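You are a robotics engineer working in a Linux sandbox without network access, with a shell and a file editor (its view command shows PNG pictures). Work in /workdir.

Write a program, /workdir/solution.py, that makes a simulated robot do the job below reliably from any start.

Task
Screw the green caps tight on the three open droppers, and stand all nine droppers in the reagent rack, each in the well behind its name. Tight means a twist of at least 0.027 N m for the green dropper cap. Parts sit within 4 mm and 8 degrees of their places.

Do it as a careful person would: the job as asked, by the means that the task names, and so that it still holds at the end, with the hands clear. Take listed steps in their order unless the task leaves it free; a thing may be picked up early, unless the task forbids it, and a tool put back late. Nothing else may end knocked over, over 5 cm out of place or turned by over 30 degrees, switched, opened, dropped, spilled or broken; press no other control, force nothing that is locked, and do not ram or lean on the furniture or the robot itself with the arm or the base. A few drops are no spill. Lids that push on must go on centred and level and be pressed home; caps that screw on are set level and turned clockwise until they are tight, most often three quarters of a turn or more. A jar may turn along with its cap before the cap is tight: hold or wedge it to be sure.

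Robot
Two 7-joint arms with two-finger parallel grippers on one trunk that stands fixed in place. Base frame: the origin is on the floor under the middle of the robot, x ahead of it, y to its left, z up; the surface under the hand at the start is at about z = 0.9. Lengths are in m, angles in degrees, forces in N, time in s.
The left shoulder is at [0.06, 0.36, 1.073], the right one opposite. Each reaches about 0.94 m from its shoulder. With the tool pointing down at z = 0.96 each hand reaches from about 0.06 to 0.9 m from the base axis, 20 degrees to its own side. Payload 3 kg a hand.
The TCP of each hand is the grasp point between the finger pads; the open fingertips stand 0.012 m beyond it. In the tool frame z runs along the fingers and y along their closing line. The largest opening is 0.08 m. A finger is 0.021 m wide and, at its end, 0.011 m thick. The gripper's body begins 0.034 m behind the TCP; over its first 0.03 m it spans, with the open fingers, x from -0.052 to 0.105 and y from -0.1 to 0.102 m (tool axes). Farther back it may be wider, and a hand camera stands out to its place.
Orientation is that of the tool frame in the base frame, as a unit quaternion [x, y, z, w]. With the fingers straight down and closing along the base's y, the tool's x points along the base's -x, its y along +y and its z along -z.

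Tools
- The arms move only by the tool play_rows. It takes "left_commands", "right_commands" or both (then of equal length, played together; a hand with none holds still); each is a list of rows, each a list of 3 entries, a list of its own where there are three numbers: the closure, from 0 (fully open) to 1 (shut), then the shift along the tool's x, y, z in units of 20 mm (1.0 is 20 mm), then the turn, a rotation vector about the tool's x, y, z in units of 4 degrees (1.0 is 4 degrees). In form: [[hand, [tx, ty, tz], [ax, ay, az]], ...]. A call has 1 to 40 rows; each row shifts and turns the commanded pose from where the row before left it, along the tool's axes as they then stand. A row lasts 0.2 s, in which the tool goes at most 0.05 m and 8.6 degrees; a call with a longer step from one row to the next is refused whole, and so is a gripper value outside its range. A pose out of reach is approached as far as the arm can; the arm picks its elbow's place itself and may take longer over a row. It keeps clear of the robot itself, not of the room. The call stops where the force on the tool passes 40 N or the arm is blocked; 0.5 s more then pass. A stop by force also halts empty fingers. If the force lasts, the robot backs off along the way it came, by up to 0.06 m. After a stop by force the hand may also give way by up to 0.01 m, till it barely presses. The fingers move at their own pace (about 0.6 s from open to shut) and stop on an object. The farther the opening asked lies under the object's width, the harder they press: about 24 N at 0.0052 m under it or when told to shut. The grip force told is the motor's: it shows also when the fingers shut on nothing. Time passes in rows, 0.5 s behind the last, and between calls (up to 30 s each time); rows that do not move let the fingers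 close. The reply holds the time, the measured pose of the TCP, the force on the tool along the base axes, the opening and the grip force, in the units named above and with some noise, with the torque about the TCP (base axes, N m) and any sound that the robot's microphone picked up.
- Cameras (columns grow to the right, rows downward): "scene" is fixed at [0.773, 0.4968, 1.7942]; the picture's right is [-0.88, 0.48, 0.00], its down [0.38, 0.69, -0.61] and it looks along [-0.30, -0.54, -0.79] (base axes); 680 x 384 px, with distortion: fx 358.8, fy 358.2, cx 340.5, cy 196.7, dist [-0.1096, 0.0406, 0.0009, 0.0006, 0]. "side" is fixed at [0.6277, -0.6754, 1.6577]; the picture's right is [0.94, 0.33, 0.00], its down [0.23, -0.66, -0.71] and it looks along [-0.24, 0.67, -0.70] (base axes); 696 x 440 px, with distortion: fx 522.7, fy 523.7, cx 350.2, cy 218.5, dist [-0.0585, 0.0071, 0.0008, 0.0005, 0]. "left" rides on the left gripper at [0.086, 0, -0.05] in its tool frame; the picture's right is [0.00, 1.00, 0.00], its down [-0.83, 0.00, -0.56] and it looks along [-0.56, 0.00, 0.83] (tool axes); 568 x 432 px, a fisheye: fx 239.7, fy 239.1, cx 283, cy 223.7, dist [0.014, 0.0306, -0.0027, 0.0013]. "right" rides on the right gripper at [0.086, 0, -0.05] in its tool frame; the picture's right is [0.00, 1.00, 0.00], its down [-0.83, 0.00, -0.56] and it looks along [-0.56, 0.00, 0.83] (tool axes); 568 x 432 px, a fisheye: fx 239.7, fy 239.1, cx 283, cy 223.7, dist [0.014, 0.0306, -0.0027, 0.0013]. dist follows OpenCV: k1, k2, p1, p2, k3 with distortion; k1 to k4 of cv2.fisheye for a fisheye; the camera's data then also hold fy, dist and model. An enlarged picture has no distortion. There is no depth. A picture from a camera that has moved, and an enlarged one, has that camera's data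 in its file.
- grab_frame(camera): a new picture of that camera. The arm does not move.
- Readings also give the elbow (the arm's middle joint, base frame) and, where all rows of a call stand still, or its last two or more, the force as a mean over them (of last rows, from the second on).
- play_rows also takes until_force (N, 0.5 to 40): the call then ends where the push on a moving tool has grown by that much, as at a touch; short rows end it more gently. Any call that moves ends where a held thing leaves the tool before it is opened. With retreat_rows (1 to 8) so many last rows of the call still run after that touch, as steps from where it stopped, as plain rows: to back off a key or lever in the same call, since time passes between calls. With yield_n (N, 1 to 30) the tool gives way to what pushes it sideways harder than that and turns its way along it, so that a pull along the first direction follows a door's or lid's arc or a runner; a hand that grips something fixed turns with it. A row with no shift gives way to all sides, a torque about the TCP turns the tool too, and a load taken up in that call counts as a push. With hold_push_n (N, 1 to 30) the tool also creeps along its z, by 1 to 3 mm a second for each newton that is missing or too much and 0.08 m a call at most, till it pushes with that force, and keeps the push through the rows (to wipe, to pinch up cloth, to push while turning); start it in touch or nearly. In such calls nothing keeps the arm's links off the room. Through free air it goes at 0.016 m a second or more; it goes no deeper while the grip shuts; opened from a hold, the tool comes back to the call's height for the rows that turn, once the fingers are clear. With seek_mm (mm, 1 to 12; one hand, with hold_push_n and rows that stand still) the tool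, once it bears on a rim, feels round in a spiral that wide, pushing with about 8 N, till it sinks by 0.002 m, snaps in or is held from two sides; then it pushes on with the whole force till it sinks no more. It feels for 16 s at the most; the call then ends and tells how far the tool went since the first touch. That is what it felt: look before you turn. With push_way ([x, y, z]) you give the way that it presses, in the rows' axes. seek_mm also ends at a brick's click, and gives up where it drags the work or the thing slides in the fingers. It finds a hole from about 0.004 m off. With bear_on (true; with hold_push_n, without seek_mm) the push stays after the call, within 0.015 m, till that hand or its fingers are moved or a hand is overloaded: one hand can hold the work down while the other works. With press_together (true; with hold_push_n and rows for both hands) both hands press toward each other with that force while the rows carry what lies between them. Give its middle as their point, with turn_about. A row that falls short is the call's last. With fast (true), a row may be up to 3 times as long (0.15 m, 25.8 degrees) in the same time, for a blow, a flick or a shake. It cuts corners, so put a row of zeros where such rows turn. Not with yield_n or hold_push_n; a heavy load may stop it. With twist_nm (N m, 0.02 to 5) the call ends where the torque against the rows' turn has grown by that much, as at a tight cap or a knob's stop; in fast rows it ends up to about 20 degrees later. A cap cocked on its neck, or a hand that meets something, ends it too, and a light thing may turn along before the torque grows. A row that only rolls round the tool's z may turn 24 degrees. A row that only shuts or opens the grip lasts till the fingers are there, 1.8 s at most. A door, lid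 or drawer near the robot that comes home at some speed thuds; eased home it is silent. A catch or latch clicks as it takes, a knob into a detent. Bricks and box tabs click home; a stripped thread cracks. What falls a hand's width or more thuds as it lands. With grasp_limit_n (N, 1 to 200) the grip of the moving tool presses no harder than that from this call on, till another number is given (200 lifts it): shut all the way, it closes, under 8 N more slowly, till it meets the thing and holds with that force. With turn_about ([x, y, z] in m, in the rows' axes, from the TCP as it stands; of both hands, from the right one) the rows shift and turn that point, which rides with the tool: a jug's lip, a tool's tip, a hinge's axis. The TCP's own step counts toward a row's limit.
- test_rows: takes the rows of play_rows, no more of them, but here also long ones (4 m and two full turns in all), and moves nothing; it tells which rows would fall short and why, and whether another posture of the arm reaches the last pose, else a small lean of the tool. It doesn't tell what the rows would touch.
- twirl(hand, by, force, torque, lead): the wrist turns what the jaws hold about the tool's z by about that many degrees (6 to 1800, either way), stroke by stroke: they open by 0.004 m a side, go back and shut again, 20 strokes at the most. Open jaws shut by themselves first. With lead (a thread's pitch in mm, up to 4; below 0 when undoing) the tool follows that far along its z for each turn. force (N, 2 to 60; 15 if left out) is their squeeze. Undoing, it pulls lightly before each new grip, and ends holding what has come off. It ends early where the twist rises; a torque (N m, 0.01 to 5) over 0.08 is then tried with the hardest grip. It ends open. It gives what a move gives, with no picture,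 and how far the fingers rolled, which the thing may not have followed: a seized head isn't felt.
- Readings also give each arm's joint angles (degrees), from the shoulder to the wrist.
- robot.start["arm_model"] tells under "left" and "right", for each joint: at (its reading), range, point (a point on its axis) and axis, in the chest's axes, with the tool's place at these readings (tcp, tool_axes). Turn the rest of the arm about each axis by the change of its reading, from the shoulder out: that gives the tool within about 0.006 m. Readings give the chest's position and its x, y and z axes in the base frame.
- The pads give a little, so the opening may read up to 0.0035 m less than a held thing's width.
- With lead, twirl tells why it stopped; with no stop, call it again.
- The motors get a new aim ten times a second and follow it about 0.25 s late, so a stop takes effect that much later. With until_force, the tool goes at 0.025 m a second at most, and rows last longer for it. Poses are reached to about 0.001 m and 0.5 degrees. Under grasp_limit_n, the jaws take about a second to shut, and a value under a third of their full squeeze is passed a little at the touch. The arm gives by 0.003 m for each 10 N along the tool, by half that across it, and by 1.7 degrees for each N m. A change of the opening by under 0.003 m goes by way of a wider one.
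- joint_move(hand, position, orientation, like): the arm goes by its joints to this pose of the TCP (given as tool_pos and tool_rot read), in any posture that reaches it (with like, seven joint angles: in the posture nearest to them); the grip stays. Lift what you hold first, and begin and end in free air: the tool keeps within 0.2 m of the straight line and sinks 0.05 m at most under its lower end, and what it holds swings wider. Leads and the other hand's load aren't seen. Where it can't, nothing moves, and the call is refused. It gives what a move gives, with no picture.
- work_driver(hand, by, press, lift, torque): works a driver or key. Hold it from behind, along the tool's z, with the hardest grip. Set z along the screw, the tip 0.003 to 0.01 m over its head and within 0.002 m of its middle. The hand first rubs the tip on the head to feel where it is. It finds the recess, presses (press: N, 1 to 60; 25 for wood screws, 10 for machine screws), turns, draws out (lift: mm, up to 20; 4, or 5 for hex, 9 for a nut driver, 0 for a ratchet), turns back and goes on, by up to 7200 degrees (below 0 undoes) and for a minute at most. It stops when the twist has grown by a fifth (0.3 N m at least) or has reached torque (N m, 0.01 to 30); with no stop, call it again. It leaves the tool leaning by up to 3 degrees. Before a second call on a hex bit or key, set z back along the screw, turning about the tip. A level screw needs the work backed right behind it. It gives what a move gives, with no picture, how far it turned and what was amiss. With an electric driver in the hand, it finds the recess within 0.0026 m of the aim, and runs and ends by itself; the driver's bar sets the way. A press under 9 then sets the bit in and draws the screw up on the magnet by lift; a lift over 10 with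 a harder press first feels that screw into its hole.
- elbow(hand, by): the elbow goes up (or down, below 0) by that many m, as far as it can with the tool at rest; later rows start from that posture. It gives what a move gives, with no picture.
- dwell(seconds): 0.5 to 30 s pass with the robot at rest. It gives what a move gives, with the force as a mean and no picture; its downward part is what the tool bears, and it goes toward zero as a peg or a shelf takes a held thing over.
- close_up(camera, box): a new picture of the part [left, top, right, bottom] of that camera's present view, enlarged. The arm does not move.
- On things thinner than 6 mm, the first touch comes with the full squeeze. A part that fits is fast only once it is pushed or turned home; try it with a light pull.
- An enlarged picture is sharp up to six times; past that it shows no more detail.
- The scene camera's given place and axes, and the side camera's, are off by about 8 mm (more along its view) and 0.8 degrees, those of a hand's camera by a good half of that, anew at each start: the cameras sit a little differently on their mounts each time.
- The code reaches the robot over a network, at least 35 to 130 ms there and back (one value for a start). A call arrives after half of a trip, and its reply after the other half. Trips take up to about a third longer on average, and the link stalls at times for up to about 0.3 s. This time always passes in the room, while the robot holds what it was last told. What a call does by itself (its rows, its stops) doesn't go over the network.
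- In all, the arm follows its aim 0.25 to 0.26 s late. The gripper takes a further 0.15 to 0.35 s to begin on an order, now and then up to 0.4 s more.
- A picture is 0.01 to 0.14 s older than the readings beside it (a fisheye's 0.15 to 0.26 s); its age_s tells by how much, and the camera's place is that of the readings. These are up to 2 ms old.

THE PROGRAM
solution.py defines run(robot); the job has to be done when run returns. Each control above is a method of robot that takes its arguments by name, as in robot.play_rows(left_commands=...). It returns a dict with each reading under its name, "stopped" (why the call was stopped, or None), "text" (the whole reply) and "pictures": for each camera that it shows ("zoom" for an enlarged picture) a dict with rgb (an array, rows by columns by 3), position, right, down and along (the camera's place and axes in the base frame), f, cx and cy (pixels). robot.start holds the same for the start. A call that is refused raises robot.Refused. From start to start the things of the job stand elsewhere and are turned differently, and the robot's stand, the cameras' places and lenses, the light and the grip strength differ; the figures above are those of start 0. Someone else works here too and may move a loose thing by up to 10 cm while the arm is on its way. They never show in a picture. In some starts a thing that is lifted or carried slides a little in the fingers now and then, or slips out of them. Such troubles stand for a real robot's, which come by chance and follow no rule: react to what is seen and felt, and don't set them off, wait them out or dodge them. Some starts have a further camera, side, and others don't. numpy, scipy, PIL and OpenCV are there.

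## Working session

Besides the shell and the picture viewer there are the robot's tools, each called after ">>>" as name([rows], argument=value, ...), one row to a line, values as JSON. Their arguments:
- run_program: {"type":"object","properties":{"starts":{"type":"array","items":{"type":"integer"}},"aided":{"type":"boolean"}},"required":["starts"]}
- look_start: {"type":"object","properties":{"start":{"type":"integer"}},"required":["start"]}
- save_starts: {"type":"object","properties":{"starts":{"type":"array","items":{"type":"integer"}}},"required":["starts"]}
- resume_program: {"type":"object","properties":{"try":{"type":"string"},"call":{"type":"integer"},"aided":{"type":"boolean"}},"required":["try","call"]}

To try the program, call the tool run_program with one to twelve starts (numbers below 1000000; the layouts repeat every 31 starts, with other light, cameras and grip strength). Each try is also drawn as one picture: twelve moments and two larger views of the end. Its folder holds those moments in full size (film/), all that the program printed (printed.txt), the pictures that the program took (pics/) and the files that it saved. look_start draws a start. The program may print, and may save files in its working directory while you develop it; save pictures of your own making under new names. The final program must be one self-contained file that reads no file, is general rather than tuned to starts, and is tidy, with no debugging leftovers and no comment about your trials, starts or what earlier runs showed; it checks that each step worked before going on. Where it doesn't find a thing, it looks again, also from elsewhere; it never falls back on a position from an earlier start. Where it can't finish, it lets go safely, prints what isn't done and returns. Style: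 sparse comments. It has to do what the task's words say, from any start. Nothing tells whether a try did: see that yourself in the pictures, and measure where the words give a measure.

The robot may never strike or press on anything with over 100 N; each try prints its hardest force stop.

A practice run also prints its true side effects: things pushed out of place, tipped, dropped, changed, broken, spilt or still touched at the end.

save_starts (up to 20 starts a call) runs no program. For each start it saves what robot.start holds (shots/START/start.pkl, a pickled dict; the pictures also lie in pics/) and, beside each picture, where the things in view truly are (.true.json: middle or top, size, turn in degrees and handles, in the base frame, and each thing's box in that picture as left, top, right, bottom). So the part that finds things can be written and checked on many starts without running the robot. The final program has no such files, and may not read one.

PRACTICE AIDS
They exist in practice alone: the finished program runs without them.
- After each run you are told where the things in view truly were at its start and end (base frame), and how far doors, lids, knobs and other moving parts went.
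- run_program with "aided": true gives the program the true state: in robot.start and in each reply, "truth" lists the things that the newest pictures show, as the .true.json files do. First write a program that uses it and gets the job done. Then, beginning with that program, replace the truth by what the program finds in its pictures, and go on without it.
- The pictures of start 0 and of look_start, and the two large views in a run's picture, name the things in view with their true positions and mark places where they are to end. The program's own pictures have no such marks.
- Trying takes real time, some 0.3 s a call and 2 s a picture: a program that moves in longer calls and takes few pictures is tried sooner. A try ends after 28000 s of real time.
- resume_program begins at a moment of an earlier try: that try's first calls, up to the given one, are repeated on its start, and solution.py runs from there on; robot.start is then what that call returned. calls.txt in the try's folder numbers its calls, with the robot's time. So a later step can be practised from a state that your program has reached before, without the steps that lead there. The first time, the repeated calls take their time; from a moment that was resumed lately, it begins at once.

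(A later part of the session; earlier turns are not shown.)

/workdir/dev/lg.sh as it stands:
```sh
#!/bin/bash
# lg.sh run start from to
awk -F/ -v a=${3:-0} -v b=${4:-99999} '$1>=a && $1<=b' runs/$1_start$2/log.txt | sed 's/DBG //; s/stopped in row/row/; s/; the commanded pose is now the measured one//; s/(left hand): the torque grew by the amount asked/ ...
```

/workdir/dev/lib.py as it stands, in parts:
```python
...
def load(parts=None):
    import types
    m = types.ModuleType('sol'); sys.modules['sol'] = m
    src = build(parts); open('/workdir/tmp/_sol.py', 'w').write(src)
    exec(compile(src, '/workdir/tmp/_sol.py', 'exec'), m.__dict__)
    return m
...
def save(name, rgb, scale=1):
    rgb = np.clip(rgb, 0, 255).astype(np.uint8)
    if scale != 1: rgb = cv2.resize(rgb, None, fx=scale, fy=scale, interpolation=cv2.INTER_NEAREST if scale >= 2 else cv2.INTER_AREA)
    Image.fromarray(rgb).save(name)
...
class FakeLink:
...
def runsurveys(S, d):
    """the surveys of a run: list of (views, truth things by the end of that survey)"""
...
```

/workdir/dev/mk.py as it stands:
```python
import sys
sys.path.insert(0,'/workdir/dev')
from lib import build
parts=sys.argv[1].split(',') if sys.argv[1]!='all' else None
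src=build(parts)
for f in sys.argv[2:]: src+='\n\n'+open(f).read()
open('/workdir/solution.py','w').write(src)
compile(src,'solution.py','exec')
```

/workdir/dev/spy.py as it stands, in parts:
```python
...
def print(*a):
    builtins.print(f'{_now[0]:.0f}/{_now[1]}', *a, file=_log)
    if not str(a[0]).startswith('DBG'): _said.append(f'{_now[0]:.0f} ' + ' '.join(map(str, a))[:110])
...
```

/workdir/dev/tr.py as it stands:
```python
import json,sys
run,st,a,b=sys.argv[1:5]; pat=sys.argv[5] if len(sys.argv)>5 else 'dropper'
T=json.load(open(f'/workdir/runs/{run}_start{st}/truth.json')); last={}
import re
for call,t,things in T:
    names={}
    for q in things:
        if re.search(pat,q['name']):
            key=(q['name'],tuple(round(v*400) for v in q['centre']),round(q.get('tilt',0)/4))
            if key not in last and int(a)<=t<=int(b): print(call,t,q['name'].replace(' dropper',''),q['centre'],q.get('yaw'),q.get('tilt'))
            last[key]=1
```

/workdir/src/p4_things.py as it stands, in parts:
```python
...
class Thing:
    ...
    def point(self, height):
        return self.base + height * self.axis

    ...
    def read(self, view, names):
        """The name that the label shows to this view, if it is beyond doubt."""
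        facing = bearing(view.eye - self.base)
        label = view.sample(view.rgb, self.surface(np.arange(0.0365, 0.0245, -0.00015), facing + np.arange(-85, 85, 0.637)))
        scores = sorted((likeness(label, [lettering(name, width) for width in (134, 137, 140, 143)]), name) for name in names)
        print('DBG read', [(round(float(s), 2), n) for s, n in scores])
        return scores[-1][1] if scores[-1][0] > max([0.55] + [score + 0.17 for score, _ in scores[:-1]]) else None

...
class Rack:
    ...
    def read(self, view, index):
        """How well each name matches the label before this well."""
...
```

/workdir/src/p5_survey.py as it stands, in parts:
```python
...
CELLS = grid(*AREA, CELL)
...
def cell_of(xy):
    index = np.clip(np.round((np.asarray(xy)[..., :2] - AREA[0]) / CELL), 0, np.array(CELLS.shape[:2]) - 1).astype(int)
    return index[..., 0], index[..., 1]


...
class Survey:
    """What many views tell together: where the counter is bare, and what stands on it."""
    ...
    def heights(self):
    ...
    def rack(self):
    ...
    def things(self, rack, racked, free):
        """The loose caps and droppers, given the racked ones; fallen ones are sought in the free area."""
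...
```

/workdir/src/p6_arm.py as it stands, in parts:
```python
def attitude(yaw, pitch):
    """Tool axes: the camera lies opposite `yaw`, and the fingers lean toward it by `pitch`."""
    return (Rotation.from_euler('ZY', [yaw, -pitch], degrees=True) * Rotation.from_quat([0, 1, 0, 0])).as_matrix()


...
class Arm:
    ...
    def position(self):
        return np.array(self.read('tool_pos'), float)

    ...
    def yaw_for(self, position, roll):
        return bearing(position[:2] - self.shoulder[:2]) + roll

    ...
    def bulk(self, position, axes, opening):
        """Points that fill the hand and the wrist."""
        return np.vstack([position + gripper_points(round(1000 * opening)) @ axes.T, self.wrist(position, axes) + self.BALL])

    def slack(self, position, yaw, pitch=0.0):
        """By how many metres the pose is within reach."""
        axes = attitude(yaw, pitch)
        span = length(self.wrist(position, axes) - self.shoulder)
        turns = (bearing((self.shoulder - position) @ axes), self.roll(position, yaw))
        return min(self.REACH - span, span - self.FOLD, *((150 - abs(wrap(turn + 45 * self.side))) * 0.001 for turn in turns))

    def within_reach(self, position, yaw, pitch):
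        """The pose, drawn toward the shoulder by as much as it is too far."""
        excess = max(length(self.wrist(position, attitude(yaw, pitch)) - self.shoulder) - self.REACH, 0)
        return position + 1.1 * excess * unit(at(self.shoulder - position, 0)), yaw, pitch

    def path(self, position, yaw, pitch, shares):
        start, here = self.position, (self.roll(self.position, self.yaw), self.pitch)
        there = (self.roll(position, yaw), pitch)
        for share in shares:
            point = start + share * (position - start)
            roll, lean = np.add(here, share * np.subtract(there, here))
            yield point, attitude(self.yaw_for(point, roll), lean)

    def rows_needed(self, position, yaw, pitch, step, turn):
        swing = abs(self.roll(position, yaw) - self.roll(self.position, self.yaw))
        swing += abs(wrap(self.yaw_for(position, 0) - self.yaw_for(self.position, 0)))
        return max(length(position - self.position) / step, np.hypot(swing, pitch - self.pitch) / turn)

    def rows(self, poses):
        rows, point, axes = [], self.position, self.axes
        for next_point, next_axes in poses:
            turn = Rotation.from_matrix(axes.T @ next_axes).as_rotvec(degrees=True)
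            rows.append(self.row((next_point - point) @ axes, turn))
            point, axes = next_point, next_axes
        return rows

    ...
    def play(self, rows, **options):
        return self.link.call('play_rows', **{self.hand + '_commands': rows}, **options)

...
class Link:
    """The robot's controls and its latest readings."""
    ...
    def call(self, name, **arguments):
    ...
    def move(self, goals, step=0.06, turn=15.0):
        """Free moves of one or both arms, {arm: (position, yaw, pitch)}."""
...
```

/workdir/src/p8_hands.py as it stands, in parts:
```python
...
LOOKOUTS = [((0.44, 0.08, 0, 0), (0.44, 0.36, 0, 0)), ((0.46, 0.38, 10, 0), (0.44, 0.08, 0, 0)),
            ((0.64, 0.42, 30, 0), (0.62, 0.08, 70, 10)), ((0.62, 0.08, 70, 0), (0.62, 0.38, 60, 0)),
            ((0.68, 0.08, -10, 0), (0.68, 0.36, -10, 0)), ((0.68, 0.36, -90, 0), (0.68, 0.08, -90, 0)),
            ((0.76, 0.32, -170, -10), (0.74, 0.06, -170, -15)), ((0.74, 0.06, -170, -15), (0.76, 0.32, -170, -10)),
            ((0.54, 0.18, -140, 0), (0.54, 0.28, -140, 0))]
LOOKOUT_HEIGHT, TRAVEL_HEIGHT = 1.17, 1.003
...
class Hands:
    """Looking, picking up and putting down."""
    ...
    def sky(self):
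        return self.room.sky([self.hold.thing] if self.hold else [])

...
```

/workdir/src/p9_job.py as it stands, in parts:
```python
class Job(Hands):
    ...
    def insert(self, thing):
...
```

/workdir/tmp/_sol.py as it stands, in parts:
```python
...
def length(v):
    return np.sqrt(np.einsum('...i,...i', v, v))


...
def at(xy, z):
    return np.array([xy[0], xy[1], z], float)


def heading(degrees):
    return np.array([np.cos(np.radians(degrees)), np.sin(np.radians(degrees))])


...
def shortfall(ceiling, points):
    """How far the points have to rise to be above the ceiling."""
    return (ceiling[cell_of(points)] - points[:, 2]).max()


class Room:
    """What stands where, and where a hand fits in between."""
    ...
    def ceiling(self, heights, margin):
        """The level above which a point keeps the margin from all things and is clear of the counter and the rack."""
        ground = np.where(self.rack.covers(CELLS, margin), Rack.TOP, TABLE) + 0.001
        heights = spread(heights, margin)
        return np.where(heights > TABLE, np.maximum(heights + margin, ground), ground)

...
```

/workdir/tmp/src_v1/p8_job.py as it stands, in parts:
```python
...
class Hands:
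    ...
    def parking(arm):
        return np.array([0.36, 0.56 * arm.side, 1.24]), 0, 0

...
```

View /workdir/tmp/a.png

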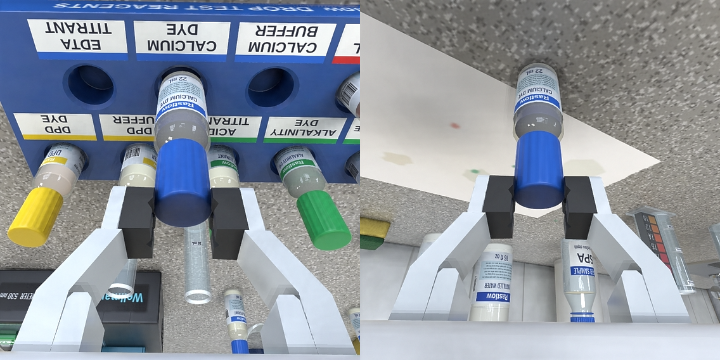

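```bash
cd /workdir; grep -H -A1 "DBG held" runs/01[89]*/log.txt | grep -v "^--" | paste - - | awk '{s=0; for(i=1;i<=NF;i++){if($i=="slide")s=$(i+1); if($i=="tilt")t=$(i+1)}; if (s>2||s<-2||t>4) print}' | sed 's/runs.//g; s/log.txt.//g; s/DBG//g' | cut -c1-170; cat > dev/t51.py <<'E'
import sys; sys.path.insert(0,'/workdir/dev')
from lib import *
S=load(); L=FakeLink(S)
V,T=runsurveys(S,'/workdir/runs/019_start26')[2]
sv=S.Survey(V); rack=sv.rack(); things=sv.things(rack,[],np.zeros(S.CELLS.shape[:2],bool)); room=S.Room(sv,rack,things)
plan=np.clip(np.exp(sv.plan)*110,0,255).astype(np.uint8)
pickle.dump({'26':(room,T,plan)},open('tmp/roomsC.pkl','wb'))
cap=[t for t in things if t.kind=='cap'][0]
h=room.heights(room.things); ce=room.ceiling(h,0.002); sky=room.sky(room.things)
for arm in L.arms:
  for pitch in (-50,-40,-30,-20,-10,0,10,18,25,30):
    res=[]
    for yaw in np.arange(-180,180,7.5):
        p=cap.point(0.023); sl=arm.slack(p,yaw,pitch)
        if sl>-0.005:
            pts=arm.bulk(p,S.attitude(yaw,pitch),0.033); d=ce[S.cell_of(pts)]-pts[:,2]; k=np.argmax(d); up=max(S.shortfall(sky,pts),0.04)
            res.append((round(d[k]*1000),float(yaw),round(sl*1000),round(up*1000),round(1000*arm.slack(p+up*S.UP,yaw,pitch)),pts[k].round(3).tolist()))
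    if res: print(' ',arm.hand[0],pitch,len(res),*sorted(res)[:1])
i,j=S.cell_of(cap.base)
sl=(slice(i-100,i+70),slice(j-100,j+100))
hm=cv2.applyColorMap(np.clip((room.heights([])-0.9)*2000,0,255).astype(np.uint8),cv2.COLORMAP_JET)[...,::-1]
save('tmp/a.png',np.hstack([plan[sl][::-1,::-1],hm[sl][::-1,::-1]]),2)
E
python3 dev/t51.py | grep -v DBG; sed -n '/^436 /,/^444 /p' runs/019_start26/calls.txt | cut -c1-100; python3 - <<'E'
import pickle,glob
s=pickle.load(open(sorted(glob.glob('/workdir/shots/*/start.pkl'))[0],'rb'))
print(s['arm_model']['right']['range'],s['arm_model']['right']['point'],s['arm_model']['right']['at'])
E
```

```text
018_start9/515/279  held alkalinity dye capped dropper at (0.457, -0.302) slide -8.9 0.68 0.0202	018_start9/515/279    tilt 0.7 0.77
018_start9/708/404  held dpd buffer capped dropper at (0.458, -0.416) slide -13.5 0.6 0.0196	018_start9/708/404    tilt 2.3 0.62
019_start2/677/379  held calcium dye capped dropper at (0.348, -0.288) slide 8.2 0.38 0.0201	019_start2/677/379    tilt 12.5 0.45
019_start2/690/387  held calcium dye capped dropper at (0.461, 0.139) slide -10.7 0.35 0.0201	019_start2/690/387    tilt 15.4 0.44
019_start25/170/88  held green open dropper at (0.460, 0.140) slide 3.6 0.3 0.0248	019_start25/170/88    tilt 4.8 0.38
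019_start25/317/176  held green cap at (0.464, 0.143) slide 0.8 0.69 0.0201	019_start25/326/183  settle 0.0003 [ 0.0002 -0.     -0.0007] 0.47
019_start25/752/419  held dpd dye capped dropper at (0.411, -0.374) slide -12.8 0.43 0.02	019_start25/752/419    tilt 0.7 0.71
019_start30/329/169  held green open dropper at (0.399, 0.076) slide -2.5 0.61 0.0249	019_start30/329/169    tilt 0.4 0.62
  l -50 10 (84, 150.0, 2, 107, 4, [0.857, 0.046, 0.914])
  l -40 9 (91, 150.0, 5, 107, 6, [0.861, 0.043, 0.907])
  l -30 9 (82, 142.5, -3, 107, -2, [0.857, 0.046, 0.916])
  l -20 6 (90, 142.5, -1, 112, -12, [0.859, 0.045, 0.908])
  l 25 11 (12, -45.0, 9, 106, 1, [0.867, 0.058, 0.926])
  l 30 13 (49, -52.5, 16, 107, 9, [0.853, 0.044, 0.949])
  r -50 8 (91, 157.5, 4, 114, 2, [0.861, 0.043, 0.907])
  r -40 8 (98, 165.0, 4, 135, -4, [0.824, -0.078, 0.969])
  r -30 6 (118, -180.0, 0, 151, -14, [0.827, -0.081, 0.949])
  r 25 3 (136, 15.0, -5, 157, -22, [0.857, -0.083, 0.951])
  r 30 8 (93, 52.5, 0, 161, -17, [0.853, -0.078, 0.994])
436 758.3 s play_rows
437 759.8 s play_rows
438 759.9 s close_up
439 760.7 s play_rows
440 761.4 s play_rows
441 762.2 s play_rows
442 762.9 s play_rows
443 763.7 s play_rows
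444 764.5 s play_rows
[[-164.0, 164.0], [-99.0, 99.0], [-164.0, 164.0], [6.0, 174.0], [-164.0, 164.0], [-33.0, 179.0], [-209.0, 119.0]] [[0.06, -0.36, 0.0], [0.06, -0.36, 0.0], [-0.0488, -0.3707, 0.2965], [0.026, -0.3503, 0.3247], [0.4062, -0.2536, 0.3453], [0.4062, -0.2536, 0.3453], [0.4917, -0.2329, 0.2383]] [5.61, -20.23, 9.05, 119.11, 3.16, 80.9, 13.61]
```

View /workdir/tmp/a.png

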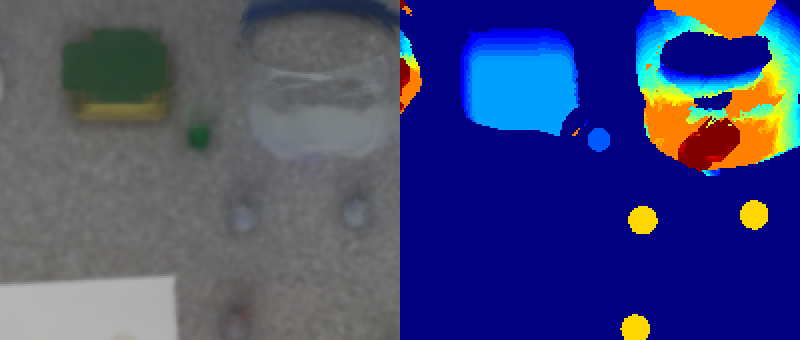

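```bash
cd /workdir; bash dev/lg.sh 019 25 30 240 135 | grep -v "calib\|settle" | head -24; grep -h "DBG tight" runs/01[89]*/log.txt | awk '{print $4,$5,$6}' | sort -n | sed -n '1,3p;$p' | tr '\n' ';'; grep -h "DBG tight" runs/01[89]*/log.txt | awk '{print $6}' | sort -n | sed -n '1p;$p'| tr '\n' ';'; grep -h "DBG seat" runs/01[89]*/log.txt | wc -l; grep -h "DBG tight" runs/01[89]*/log.txt | wc -l
cat > dev/e12.py <<'E'
def run(robot):
    link = Link(robot)
    link.move({a: a.parking for a in link.arms})
    for arm in link.arms:
        link.move({arm: (np.array([0.5, 0.0, 1.05]), 0, 0)})
        def ok(p, yaw, pitch=0):
            n = int(min(arm.rows_needed(p, yaw, pitch, 0.03, 8) + 2, 38))
            r = robot.test_rows(**{arm.hand + '_commands': arm.rows(arm.path(p, yaw, pitch, np.arange(1, n + 1) / n))})
            return r['text']
        if arm.side < 0:
            print(ok(np.array([0.398, 0.2, 0.99]), 90)[:330]); print(ok(np.array([0.46, 0.1, 0.99]), 0)[:150])
        good = ok(np.array([0.5, 0.0, 1.0]), 0)[:12]
        for x in (0.3, 0.36, 0.42, 0.48):
            line = []
            for roll in (-130, 0, 130):
                last = None
                for y in np.arange(-0.03, 0.36, 0.03):
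                    p = np.array([x, -y * arm.side, 0.98])
                    if 'short' in ok(p, arm.yaw_for(p, roll - 45 * arm.side)).replace('no row falls short', ''): break
                    last = y
                line.append(None if last is None else round(float(last), 2))
            print(arm.hand, x, line)
        link.move({arm: arm.parking})
E
python3 dev/mk.py p0,p1,p2,p3,p4,p5,p6 dev/e12.py
```

```text
66/33 inspect g.open (0.637, 0.097) [-0.7 -0.7  0. ] 0.5 0.04
72/36   width 0.0252 [-0.   0.1  1. ]
78/39 ['heard: thud'] [0.36 0.56 1.24] [0.46  0.142 1.052]
79/40 left None [0.36 0.56 1.24] [0.46  0.141 1.052]
79/40 Looking again: a move was stopped: row 1 (right hand): the held thing left the tool.
82/42 survey begins 1
116/71 fallen g.open (0.527, 0.135) 0.89 0.43 -7
116/71 survey [] ['yellow capped (0.520, -0.201) 0.57', 'yellow capped (0.703, -0.133) 0.55', 'blue capped (0.746, -0.250) 0.64', 'blue
142/74 examine g.open (0.522, 0.135) -7 -7 0.36 0.28 0.18518518518518517
142/74 grasp g.open (0.522, 0.135) left 173.168 30.0 0.002 [ 0.99 -0.12  0.  ]
152/79 inspect g.open (0.526, 0.134) [ 4.3 -1.   0. ] 0.36 0.0
160/83   width 0.0248 [-0.6  0.5  0.6]
170/88 held g.open (0.460, 0.140) slide 3.6 0.3 0.0248
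170/88   tilt 4.8 0.38
175/92 set down True [0.4608 0.1397 0.9036] [-0.  0.  1.] -142 -65
177/93 survey begins 2
213/124 survey [] ['yellow capped (0.520, -0.201) 0.56', 'yellow capped (0.703, -0.133) 0.56', 'blue capped (0.746, -0.250) 0.65', 'blu
213/124 grasp g.cap at (0.764, 0.111) left -67.5 0.0 0.012 [0. 0. 1.]
236/128 inspect g.cap at (0.757, 0.104) [-6.2 -7.7  0. ] 0.18 0.0
236/128 Looking again: the g.cap at (0.757, 0.104) is no longer there.
237/129 survey begins 3
361 2 -0.1;361 2 -0.3;361 2 0.1;364 2 0.8;-0.3;0.9;42
41
```

>>> run_program(starts=[26], aided=true)

```text
start 26: the program ran to its end; ended at 33 s after 339 calls; force stops 0; side effects: none; picture: runs/020_start26/film.png
truly, at the start (base frame, m): thiosulfate dropper middle [0.651, 0.25, 0.941], turned -45.0 degrees; alkalinity dye dropper middle [0.662, 0.195, 0.941], turned 174.0 degrees; acid titrant dropper middle [0.64, 0.1, 0.941], turned -85.0 degrees; dpd buffer dropper middle [0.517, -0.158, 0.94], turned 23.0 degrees; dpd dye dropper middle [0.611, -0.16, 0.94], turned -117.0 degrees; phenol red dropper middle [0.66, -0.015, 0.94], turned -85.0 degrees; calcium buffer dropper middle [0.768, -0.022, 0.94], turned -119.0 degrees; calcium dye dropper middle [0.792, -0.24, 0.94], turned 100.0 degrees; edta titrant dropper middle [0.773, -0.134, 0.94], turned -105.0 degrees; green dropper cap middle [0.627, 0.353, 0.913], turned -56.0 degrees; green dropper cap middle [0.818, 0.08, 0.913], turned -20.0 degrees; green dropper cap middle [0.848, 0.022, 0.913], turned -117.0 degrees; yellow dropper cap middle [0.611, -0.16, 0.971], turned -117.0 degrees; yellow dropper cap middle [0.517, -0.158, 0.971], turned 23.0 degrees; photometer vial middle [0.54, -0.27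, 0.936], turned -90.0 degrees; photometer lid middle [0.751, -0.36, 0.991], turned to 0.0 degrees (shut 0.0, open 88.0)
truly, at the end (base frame, m): thiosulfate dropper middle [0.651, 0.25, 0.941], turned -45.0 degrees; alkalinity dye dropper middle [0.662, 0.195, 0.941], turned 174.0 degrees; acid titrant dropper middle [0.64, 0.1, 0.941], turned -85.0 degrees; dpd buffer dropper middle [0.517, -0.158, 0.94], turned 23.0 degrees; dpd dye dropper middle [0.611, -0.16, 0.94], turned -117.0 degrees; phenol red dropper middle [0.66, -0.015, 0.94], turned -85.0 degrees; calcium buffer dropper middle [0.768, -0.022, 0.94], turned -119.0 degrees; calcium dye dropper middle [0.792, -0.24, 0.94], turned 100.0 degrees; edta titrant dropper middle [0.773, -0.134, 0.94], turned -105.0 degrees; green dropper cap middle [0.627, 0.353, 0.913], turned -56.0 degrees; green dropper cap middle [0.818, 0.08, 0.913], turned -20.0 degrees; green dropper cap middle [0.848, 0.022, 0.913], turned -117.0 degrees; sample cup middle [0.53, 0.6, 0.939], turned -90.0 degrees; spare paper towel middle [0.34, -0.73, 0.9]; pool sample bottle cap middle [0.67, 0.58, 1.023], turned -84.0 degrees; pH comparator middle [0.572, 0.444, 0.947], turned -82.0 degrees
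truly, parts that move: photometer lid turns from 0 (shut) to 88 (open) degrees: 0 at the start, 0 to 0 on the way, 0 at the end
left 0.3 [0.36, 0.36, 0.36]
left 0.36 [0.36, 0.36, 0.36]
left 0.42 [0.36, 0.33, 0.33]
left 0.48 [0.3, 0.3, 0.3]
every row is in reach
every row is in reach
right 0.3 [0.36, 0.36, 0.36]
right 0.36 [0.36, 0.36, 0.36]
right 0.42 [0.33, 0.33, 0.33]
right 0.48 [0.3, 0.3, 0.3]
```

```bash
cd /workdir; cat > dev/e13.py <<'E'
def run(robot):
    s = robot.start
    print({k: s[k] for k in ('right_tool_pos', 'right_joint angles', 'right_elbow', 'left_tool_pos', 'left_elbow')}, s['text'][:60])
    ax = Rotation.from_quat(s['right_tool_rot']).as_matrix()
    row = [0.6, [float(v) for v in np.array([0, 0.02, 0]) @ ax / 0.02], [0, 0, 0]]
    print(robot.test_rows(right_commands=[row] * 2)['text'][:500])
    r = robot.elbow(hand='right', by=0.1); print(r['right_joint angles'], r['right_elbow'], r['right_tool_pos'])
    r = robot.play_rows(right_commands=[row] * 2); print(r['right_joint angles'], r['right_elbow'], r['right_tool_pos'])
E
python3 dev/mk.py p0 dev/e13.py
```

```text
(no output)
```

>>> resume_program(try="019_start26", call=444, aided=true)

```text
start 26: the program ran to its end; ended at 743 s after 3 calls; force stops 0; side effects: none; picture: runs/021_start26/film.png
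truly, at the start (base frame, m): thiosulfate dropper middle [0.651, 0.25, 0.941], turned -45.0 degrees; alkalinity dye dropper middle [0.662, 0.195, 0.941], turned 174.0 degrees; acid titrant dropper middle [0.64, 0.1, 0.941], turned -85.0 degrees; dpd buffer dropper middle [0.517, -0.158, 0.94], turned 23.0 degrees; dpd dye dropper middle [0.611, -0.16, 0.94], turned -117.0 degrees; phenol red dropper middle [0.66, -0.015, 0.94], turned -85.0 degrees; calcium buffer dropper middle [0.768, -0.022, 0.94], turned -119.0 degrees; calcium dye dropper middle [0.792, -0.24, 0.94], turned 100.0 degrees; edta titrant dropper middle [0.773, -0.134, 0.94], turned -105.0 degrees; green dropper cap middle [0.627, 0.353, 0.913], turned -56.0 degrees; green dropper cap middle [0.818, 0.08, 0.913], turned -20.0 degrees; green dropper cap middle [0.848, 0.022, 0.913], turned -117.0 degrees; yellow dropper cap middle [0.611, -0.16, 0.971], turned -117.0 degrees; yellow dropper cap middle [0.517, -0.158, 0.971], turned 23.0 degrees; photometer vial middle [0.54, -0.27, 0.936], turned -90.0 degrees; photometer lid middle [0.751, -0.36, 0.991], turned to 0.0 degrees (shut 0.0, open 88.0)
truly, at the end (base frame, m): thiosulfate dropper middle [0.392, 0.198, 0.94], turned -141.0 degrees; alkalinity dye dropper middle [0.662, 0.195, 0.941], turned 174.0 degrees; acid titrant dropper middle [0.461, 0.138, 0.94], turned -93.0 degrees; dpd buffer dropper middle [0.517, -0.158, 0.94], turned 23.0 degrees; dpd dye dropper middle [0.611, -0.16, 0.94], turned -117.0 degrees; phenol red dropper middle [0.66, -0.015, 0.94], turned -85.0 degrees; calcium buffer dropper middle [0.768, -0.022, 0.94], turned -119.0 degrees; calcium dye dropper middle [0.792, -0.24, 0.94], turned 100.0 degrees; edta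 titrant dropper middle [0.773, -0.134, 0.94], turned -105.0 degrees; green dropper cap middle [0.461, 0.138, 0.972], turned 119.0 degrees; green dropper cap middle [0.816, 0.085, 0.913], turned -20.0 degrees; green dropper cap middle [0.848, 0.022, 0.913], turned -117.0 degrees; pH comparator middle [0.572, 0.445, 0.947], turned -82.0 degrees; sample cup middle [0.53, 0.6, 0.939], turned -90.0 degrees; paper towel middle [0.595, 0.18, 0.9]; pool sample bottle cap middle [0.67, 0.58, 1.023], turned -84.0 degrees
truly, parts that move: photometer lid turns from 0 (shut) to 88 (open) degrees: 0 at the start, 0 to 0 on the way, 0 at the end; zero button slides from 0 (shut) to 3 (open) mm: -0 at the start, -0 to -0 on the way, -0 at the end; power button slides from 0 (shut) to 3 (open) mm: -0 at the start, -0 to -0 on the way, -0 at the end; read button slides from 0 (shut) to 3 (open) mm: -0 at the start, -0 to -0 on the way, -0 at the end
{'right_tool_pos': [0.3897, 0.3652, 0.9913], 'right_joint angles': [50.2, 68.3, 50.8, 32.6, -45.2, 88.9, -23.3], 'right_elbow': [0.2102, -0.0786, 1.1394], 'left_tool_pos': [0.1991, 0.0162, 1.3526], 'left_elbow': [0.0623, 0.0519, 1.1734]} time_s: 741.2
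left_tool_pos: [0.1991, 0.0162, 1.3526]
left_t
right hand would fall short: row 1, 2 (row 1: the arm is stretched; short by 0.02 m and 0.0 degrees; no clear posture reaches the last pose from here; it does with the tool turned by [24.0, -18.0, -1.0] degrees about the base axes)
[50.2, 68.3, 50.8, 32.6, -45.2, 88.9, -23.3] [0.2102, -0.0786, 1.1394] [0.3898, 0.3652, 0.9912]
[50.2, 68.3, 50.8, 32.6, -45.2, 88.9, -23.3] [0.2102, -0.0786, 1.1394] [0.3898, 0.3652, 0.9912]
```

```bash
cd /workdir; cat > dev/e13.py <<'E'
def run(robot):
    link = Link(robot)
    link.move({a: a.parking for a in link.arms})
    arm = link.arms[1]
    def show(tag): print(tag, arm.position.round(3), round(arm.yaw), arm.read('joint angles'), np.round(arm.read('elbow'), 2))
    for goal in ((0.398, 0.2), (0.46, 0.14)):
        link.move({arm: (at(goal, 1.026), 90, 0)}); show('moved')
        rows = arm.rows(arm.path(at(goal, 1.02), 90, 0, [0.5, 1]))
        print(robot.test_rows(right_commands=rows)['text'][:300])
        arm.play(rows); show('again')
        link.call('elbow', hand='right', by=0.2); show('elbow')
        arm.play(arm.rows(arm.path(at(goal, 1.02), 90, 0, [0.5, 1]))); show('again')
        link.move({arm: arm.parking}); show('parked')
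E
python3 dev/mk.py p0,p1,p2,p3,p4,p5,p6 dev/e13.py; python3 dev/tr.py 019 26 744 826 "thiosul" | head -12
```

```text
(no output)
```

>>> run_program(starts=[26], aided=true)

```text
start 26: the program ran to its end; ended at 25 s after 13 calls; force stops 0; side effects: none; picture: runs/022_start26/film.png
truly, at the start (base frame, m): thiosulfate dropper middle [0.651, 0.25, 0.941], turned -45.0 degrees; alkalinity dye dropper middle [0.662, 0.195, 0.941], turned 174.0 degrees; acid titrant dropper middle [0.64, 0.1, 0.941], turned -85.0 degrees; dpd buffer dropper middle [0.517, -0.158, 0.94], turned 23.0 degrees; dpd dye dropper middle [0.611, -0.16, 0.94], turned -117.0 degrees; phenol red dropper middle [0.66, -0.015, 0.94], turned -85.0 degrees; calcium buffer dropper middle [0.768, -0.022, 0.94], turned -119.0 degrees; calcium dye dropper middle [0.792, -0.24, 0.94], turned 100.0 degrees; edta titrant dropper middle [0.773, -0.134, 0.94], turned -105.0 degrees; green dropper cap middle [0.627, 0.353, 0.913], turned -56.0 degrees; green dropper cap middle [0.818, 0.08, 0.913], turned -20.0 degrees; green dropper cap middle [0.848, 0.022, 0.913], turned -117.0 degrees; yellow dropper cap middle [0.611, -0.16, 0.971], turned -117.0 degrees; yellow dropper cap middle [0.517, -0.158, 0.971], turned 23.0 degrees; photometer vial middle [0.54, -0.27, 0.936], turned -90.0 degrees; photometer lid middle [0.751, -0.36, 0.991], turned to 0.0 degrees (shut 0.0, open 88.0)
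truly, at the end (base frame, m): thiosulfate dropper middle [0.651, 0.25, 0.941], turned -45.0 degrees; alkalinity dye dropper middle [0.662, 0.195, 0.941], turned 174.0 degrees; acid titrant dropper middle [0.64, 0.1, 0.941], turned -85.0 degrees; dpd buffer dropper middle [0.517, -0.158, 0.94], turned 23.0 degrees; dpd dye dropper middle [0.611, -0.16, 0.94], turned -117.0 degrees; phenol red dropper middle [0.66, -0.015, 0.94], turned -85.0 degrees; calcium buffer dropper middle [0.768, -0.022, 0.94], turned -119.0 degrees; calcium dye dropper middle [0.792, -0.24, 0.94], turned 100.0 degrees; edta titrant dropper middle [0.773, -0.134, 0.94], turned -105.0 degrees; green dropper cap middle [0.627, 0.353, 0.913], turned -56.0 degrees; green dropper cap middle [0.818, 0.08, 0.913], turned -20.0 degrees; green dropper cap middle [0.848, 0.022, 0.913], turned -117.0 degrees; sample cup middle [0.53, 0.6, 0.939], turned -90.0 degrees; pool sample bottle cap middle [0.67, 0.58, 1.023], turned -84.0 degrees; spare paper towel middle [0.34, -0.73, 0.9]; pH comparator middle [0.572, 0.444, 0.947], turned -82.0 degrees
truly, parts that move: photometer lid turns from 0 (shut) to 88 (open) degrees: 0 at the start, 0 to 0 on the way, 0 at the end
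moved [0.399 0.199 1.024] -270 [39.9, 21.8, 21.7, 97.8, -9.2, 62.1, -25.6] [ 0.19 -0.21  1.34]
every row is in reach
again [0.398 0.2   1.018] -270 [40.0, 22.5, 21.7, 97.5, -9.2, 62.0, -25.5] [ 0.19 -0.21  1.34]
elbow [0.398 0.2   1.018] -270 [40.0, 22.5, 21.7, 97.5, -9.2, 62.0, -25.6] [ 0.18 -0.21  1.34]
again [0.398 0.2   1.018] -270 [40.0, 22.2, 21.7, 98.1, -9.4, 61.3, -25.4] [ 0.19 -0.21  1.34]
parked [ 0.354 -0.56   1.242] 0 [-7.1, -38.4, -18.7, 127.0, -11.3, 90.1, -21.7] [-0.08 -0.37  1.37]
moved [0.464 0.143 1.021] -270 [36.2, 20.1, 16.9, 99.9, -6.6, 61.2, -34.7] [ 0.19 -0.23  1.34]
every row is in reach
again [0.459 0.138 1.021] -270 [36.1, 18.9, 17.0, 101.7, -6.4, 60.5, -34.6] [ 0.19 -0.23  1.35]
elbow [0.459 0.138 1.02 ] -270 [36.1, 18.9, 17.0, 101.7, -6.4, 60.5, -34.6] [ 0.19 -0.24  1.34]
again [0.46  0.139 1.02 ] -270 [36.1, 19.1, 17.0, 101.4, -6.4, 60.6, -34.7] [ 0.19 -0.24  1.34]
parked [ 0.354 -0.559  1.239] 0 [-7.3, -38.5, -18.5, 127.5, -11.2, 89.8, -21.5] [-0.08 -0.37  1.37]
```

```bash
cd /workdir; cat > dev/e13.py <<'E'
def run(robot):
    job = Hands(robot); link = job.link
    def show(tag): print(tag, *[np.round(a.read('joint angles')).astype(int) for a in link.arms])
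    for variant in range(10):
        shift, turn = (0.025 * heading(137 * variant) - [0.015, 0], 10 * np.sin(2 * variant)) if variant else (0, 0)
        worst = 0
        for pair in LOOKOUTS:
            goals = {arm: arm.within_reach(at(np.add((x, y), shift) * [1, arm.side], LOOKOUT_HEIGHT), (yaw + turn) * arm.side, pitch)
                            for arm, (x, y, yaw, pitch) in zip(link.arms, pair)}
            link.move(goals)
            worst = max(worst, *(length(a.position - g[0]) for a, g in goals.items()))
        link.move({a: a.parking for a in link.arms}); show(f'{variant} {worst:.3f}')
    arm = link.arms[1]
    link.move({arm: (at((0.398, 0.2), 1.026), 90, 0)}); show(arm.position.round(3))
    link.move({arm: arm.parking})
    for arm in link.arms:
        r = link.call('joint_move', hand=arm.hand, position=list(arm.parking[0]), orientation=[0, 1, 0, 0], like=[7 * arm.side, -38, 19 * arm.side, 127, 11 * arm.side, 90, 22 * arm.side])
        show((r['time_s'], r['stopped'], arm.position.round(3)))
E
python3 dev/mk.py p0,p1,p2,p3,p4,p5,p6,p7,p8 dev/e13.py
```

```text
(no output)
```

>>> run_program(starts=[26], aided=true)

```text
start 26: the program ran to its end; ended at 291 s after 104 calls; force stops 0; side effects: none; picture: runs/023_start26/film.png
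truly, at the start (base frame, m): thiosulfate dropper middle [0.651, 0.25, 0.941], turned -45.0 degrees; alkalinity dye dropper middle [0.662, 0.195, 0.941], turned 174.0 degrees; acid titrant dropper middle [0.64, 0.1, 0.941], turned -85.0 degrees; dpd buffer dropper middle [0.517, -0.158, 0.94], turned 23.0 degrees; dpd dye dropper middle [0.611, -0.16, 0.94], turned -117.0 degrees; phenol red dropper middle [0.66, -0.015, 0.94], turned -85.0 degrees; calcium buffer dropper middle [0.768, -0.022, 0.94], turned -119.0 degrees; calcium dye dropper middle [0.792, -0.24, 0.94], turned 100.0 degrees; edta titrant dropper middle [0.773, -0.134, 0.94], turned -105.0 degrees; green dropper cap middle [0.627, 0.353, 0.913], turned -56.0 degrees; green dropper cap middle [0.818, 0.08, 0.913], turned -20.0 degrees; green dropper cap middle [0.848, 0.022, 0.913], turned -117.0 degrees; yellow dropper cap middle [0.611, -0.16, 0.971], turned -117.0 degrees; yellow dropper cap middle [0.517, -0.158, 0.971], turned 23.0 degrees; photometer vial middle [0.54, -0.27, 0.936], turned -90.0 degrees; photometer lid middle [0.751, -0.36, 0.991], turned to 0.0 degrees (shut 0.0, open 88.0)
truly, at the end (base frame, m): thiosulfate dropper middle [0.651, 0.25, 0.941], turned -45.0 degrees; alkalinity dye dropper middle [0.662, 0.195, 0.941], turned 174.0 degrees; acid titrant dropper middle [0.64, 0.1, 0.941], turned -85.0 degrees; dpd buffer dropper middle [0.517, -0.158, 0.94], turned 23.0 degrees; dpd dye dropper middle [0.611, -0.16, 0.94], turned -117.0 degrees; phenol red dropper middle [0.66, -0.015, 0.94], turned -85.0 degrees; calcium buffer dropper middle [0.768, -0.022, 0.94], turned -119.0 degrees; calcium dye dropper middle [0.792, -0.24, 0.94], turned 100.0 degrees; edta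 titrant dropper middle [0.773, -0.134, 0.94], turned -105.0 degrees; green dropper cap middle [0.627, 0.353, 0.913], turned -56.0 degrees; green dropper cap middle [0.818, 0.08, 0.913], turned -20.0 degrees; green dropper cap middle [0.848, 0.022, 0.913], turned -117.0 degrees; sample cup middle [0.53, 0.6, 0.939], turned -90.0 degrees; pool sample bottle cap middle [0.67, 0.58, 1.023], turned -84.0 degrees; spare paper towel middle [0.34, -0.73, 0.9]; pH comparator middle [0.572, 0.444, 0.947], turned -82.0 degrees
truly, parts that move: photometer lid turns from 0 (shut) to 88 (open) degrees: 0 at the start, 0 to 0 on the way, 0 at the end; zero button slides from 0 (shut) to 3 (open) mm: -0 at the start, -0 to -0 on the way, -0 at the end; power button slides from 0 (shut) to 3 (open) mm: -0 at the start, -0 to -0 on the way, -0 at the end; read button slides from 0 (shut) to 3 (open) mm: -0 at the start, -0 to -0 on the way, -0 at the end
0 0.007 [-44 -36   7 128   4  88 -38] [-62 -39  20 128  13  90 -47]
1 0.005 [-134   64  137  123  -40  108   10] [-141   58  139  125  -35  104    5]
2 0.005 [-136   62  138  124  -38  107    8] [-142   56  139  124  -34  102    4]
3 0.004 [-138   60  138  124  -37  105    7] [-143   57  139  125  -34  102    4]
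4 0.005 [-142   57  139  124  -35  103    4] [-141   58  139  124  -35  103    5]
5 0.006 [-138   61  138  124  -38  105    7] [-141   58  139  124  -35  104    5]
6 0.006 [-136   60  138  123  -38  106    8] [-142   57  139  124  -34  102    4]
7 0.006 [-143   57  139  124  -34  102    4] [-143   58  139  125  -34  103    4]
8 0.006 [-138   60  138  124  -37  105    7] [-143   57  139  125  -34  102    3]
9 0.006 [-143   57  140  125  -34  102    4] [-141   57  138  124  -35  103    5]
[0.396 0.204 1.025] [-143   57  140  125  -34  102    4] [-87 -26 140  96  18  64 -42]
(285.6, None, array([0.36, 0.56, 1.24])) [ -2 -39 -22 127 -14  90 -19] [-140   59  138  124  -36  104    5]
(291.4, None, array([ 0.36, -0.56,  1.24])) [ -2 -39 -22 127 -14  90 -19] [ -8 -37 -18 127 -11  89 -22]
```

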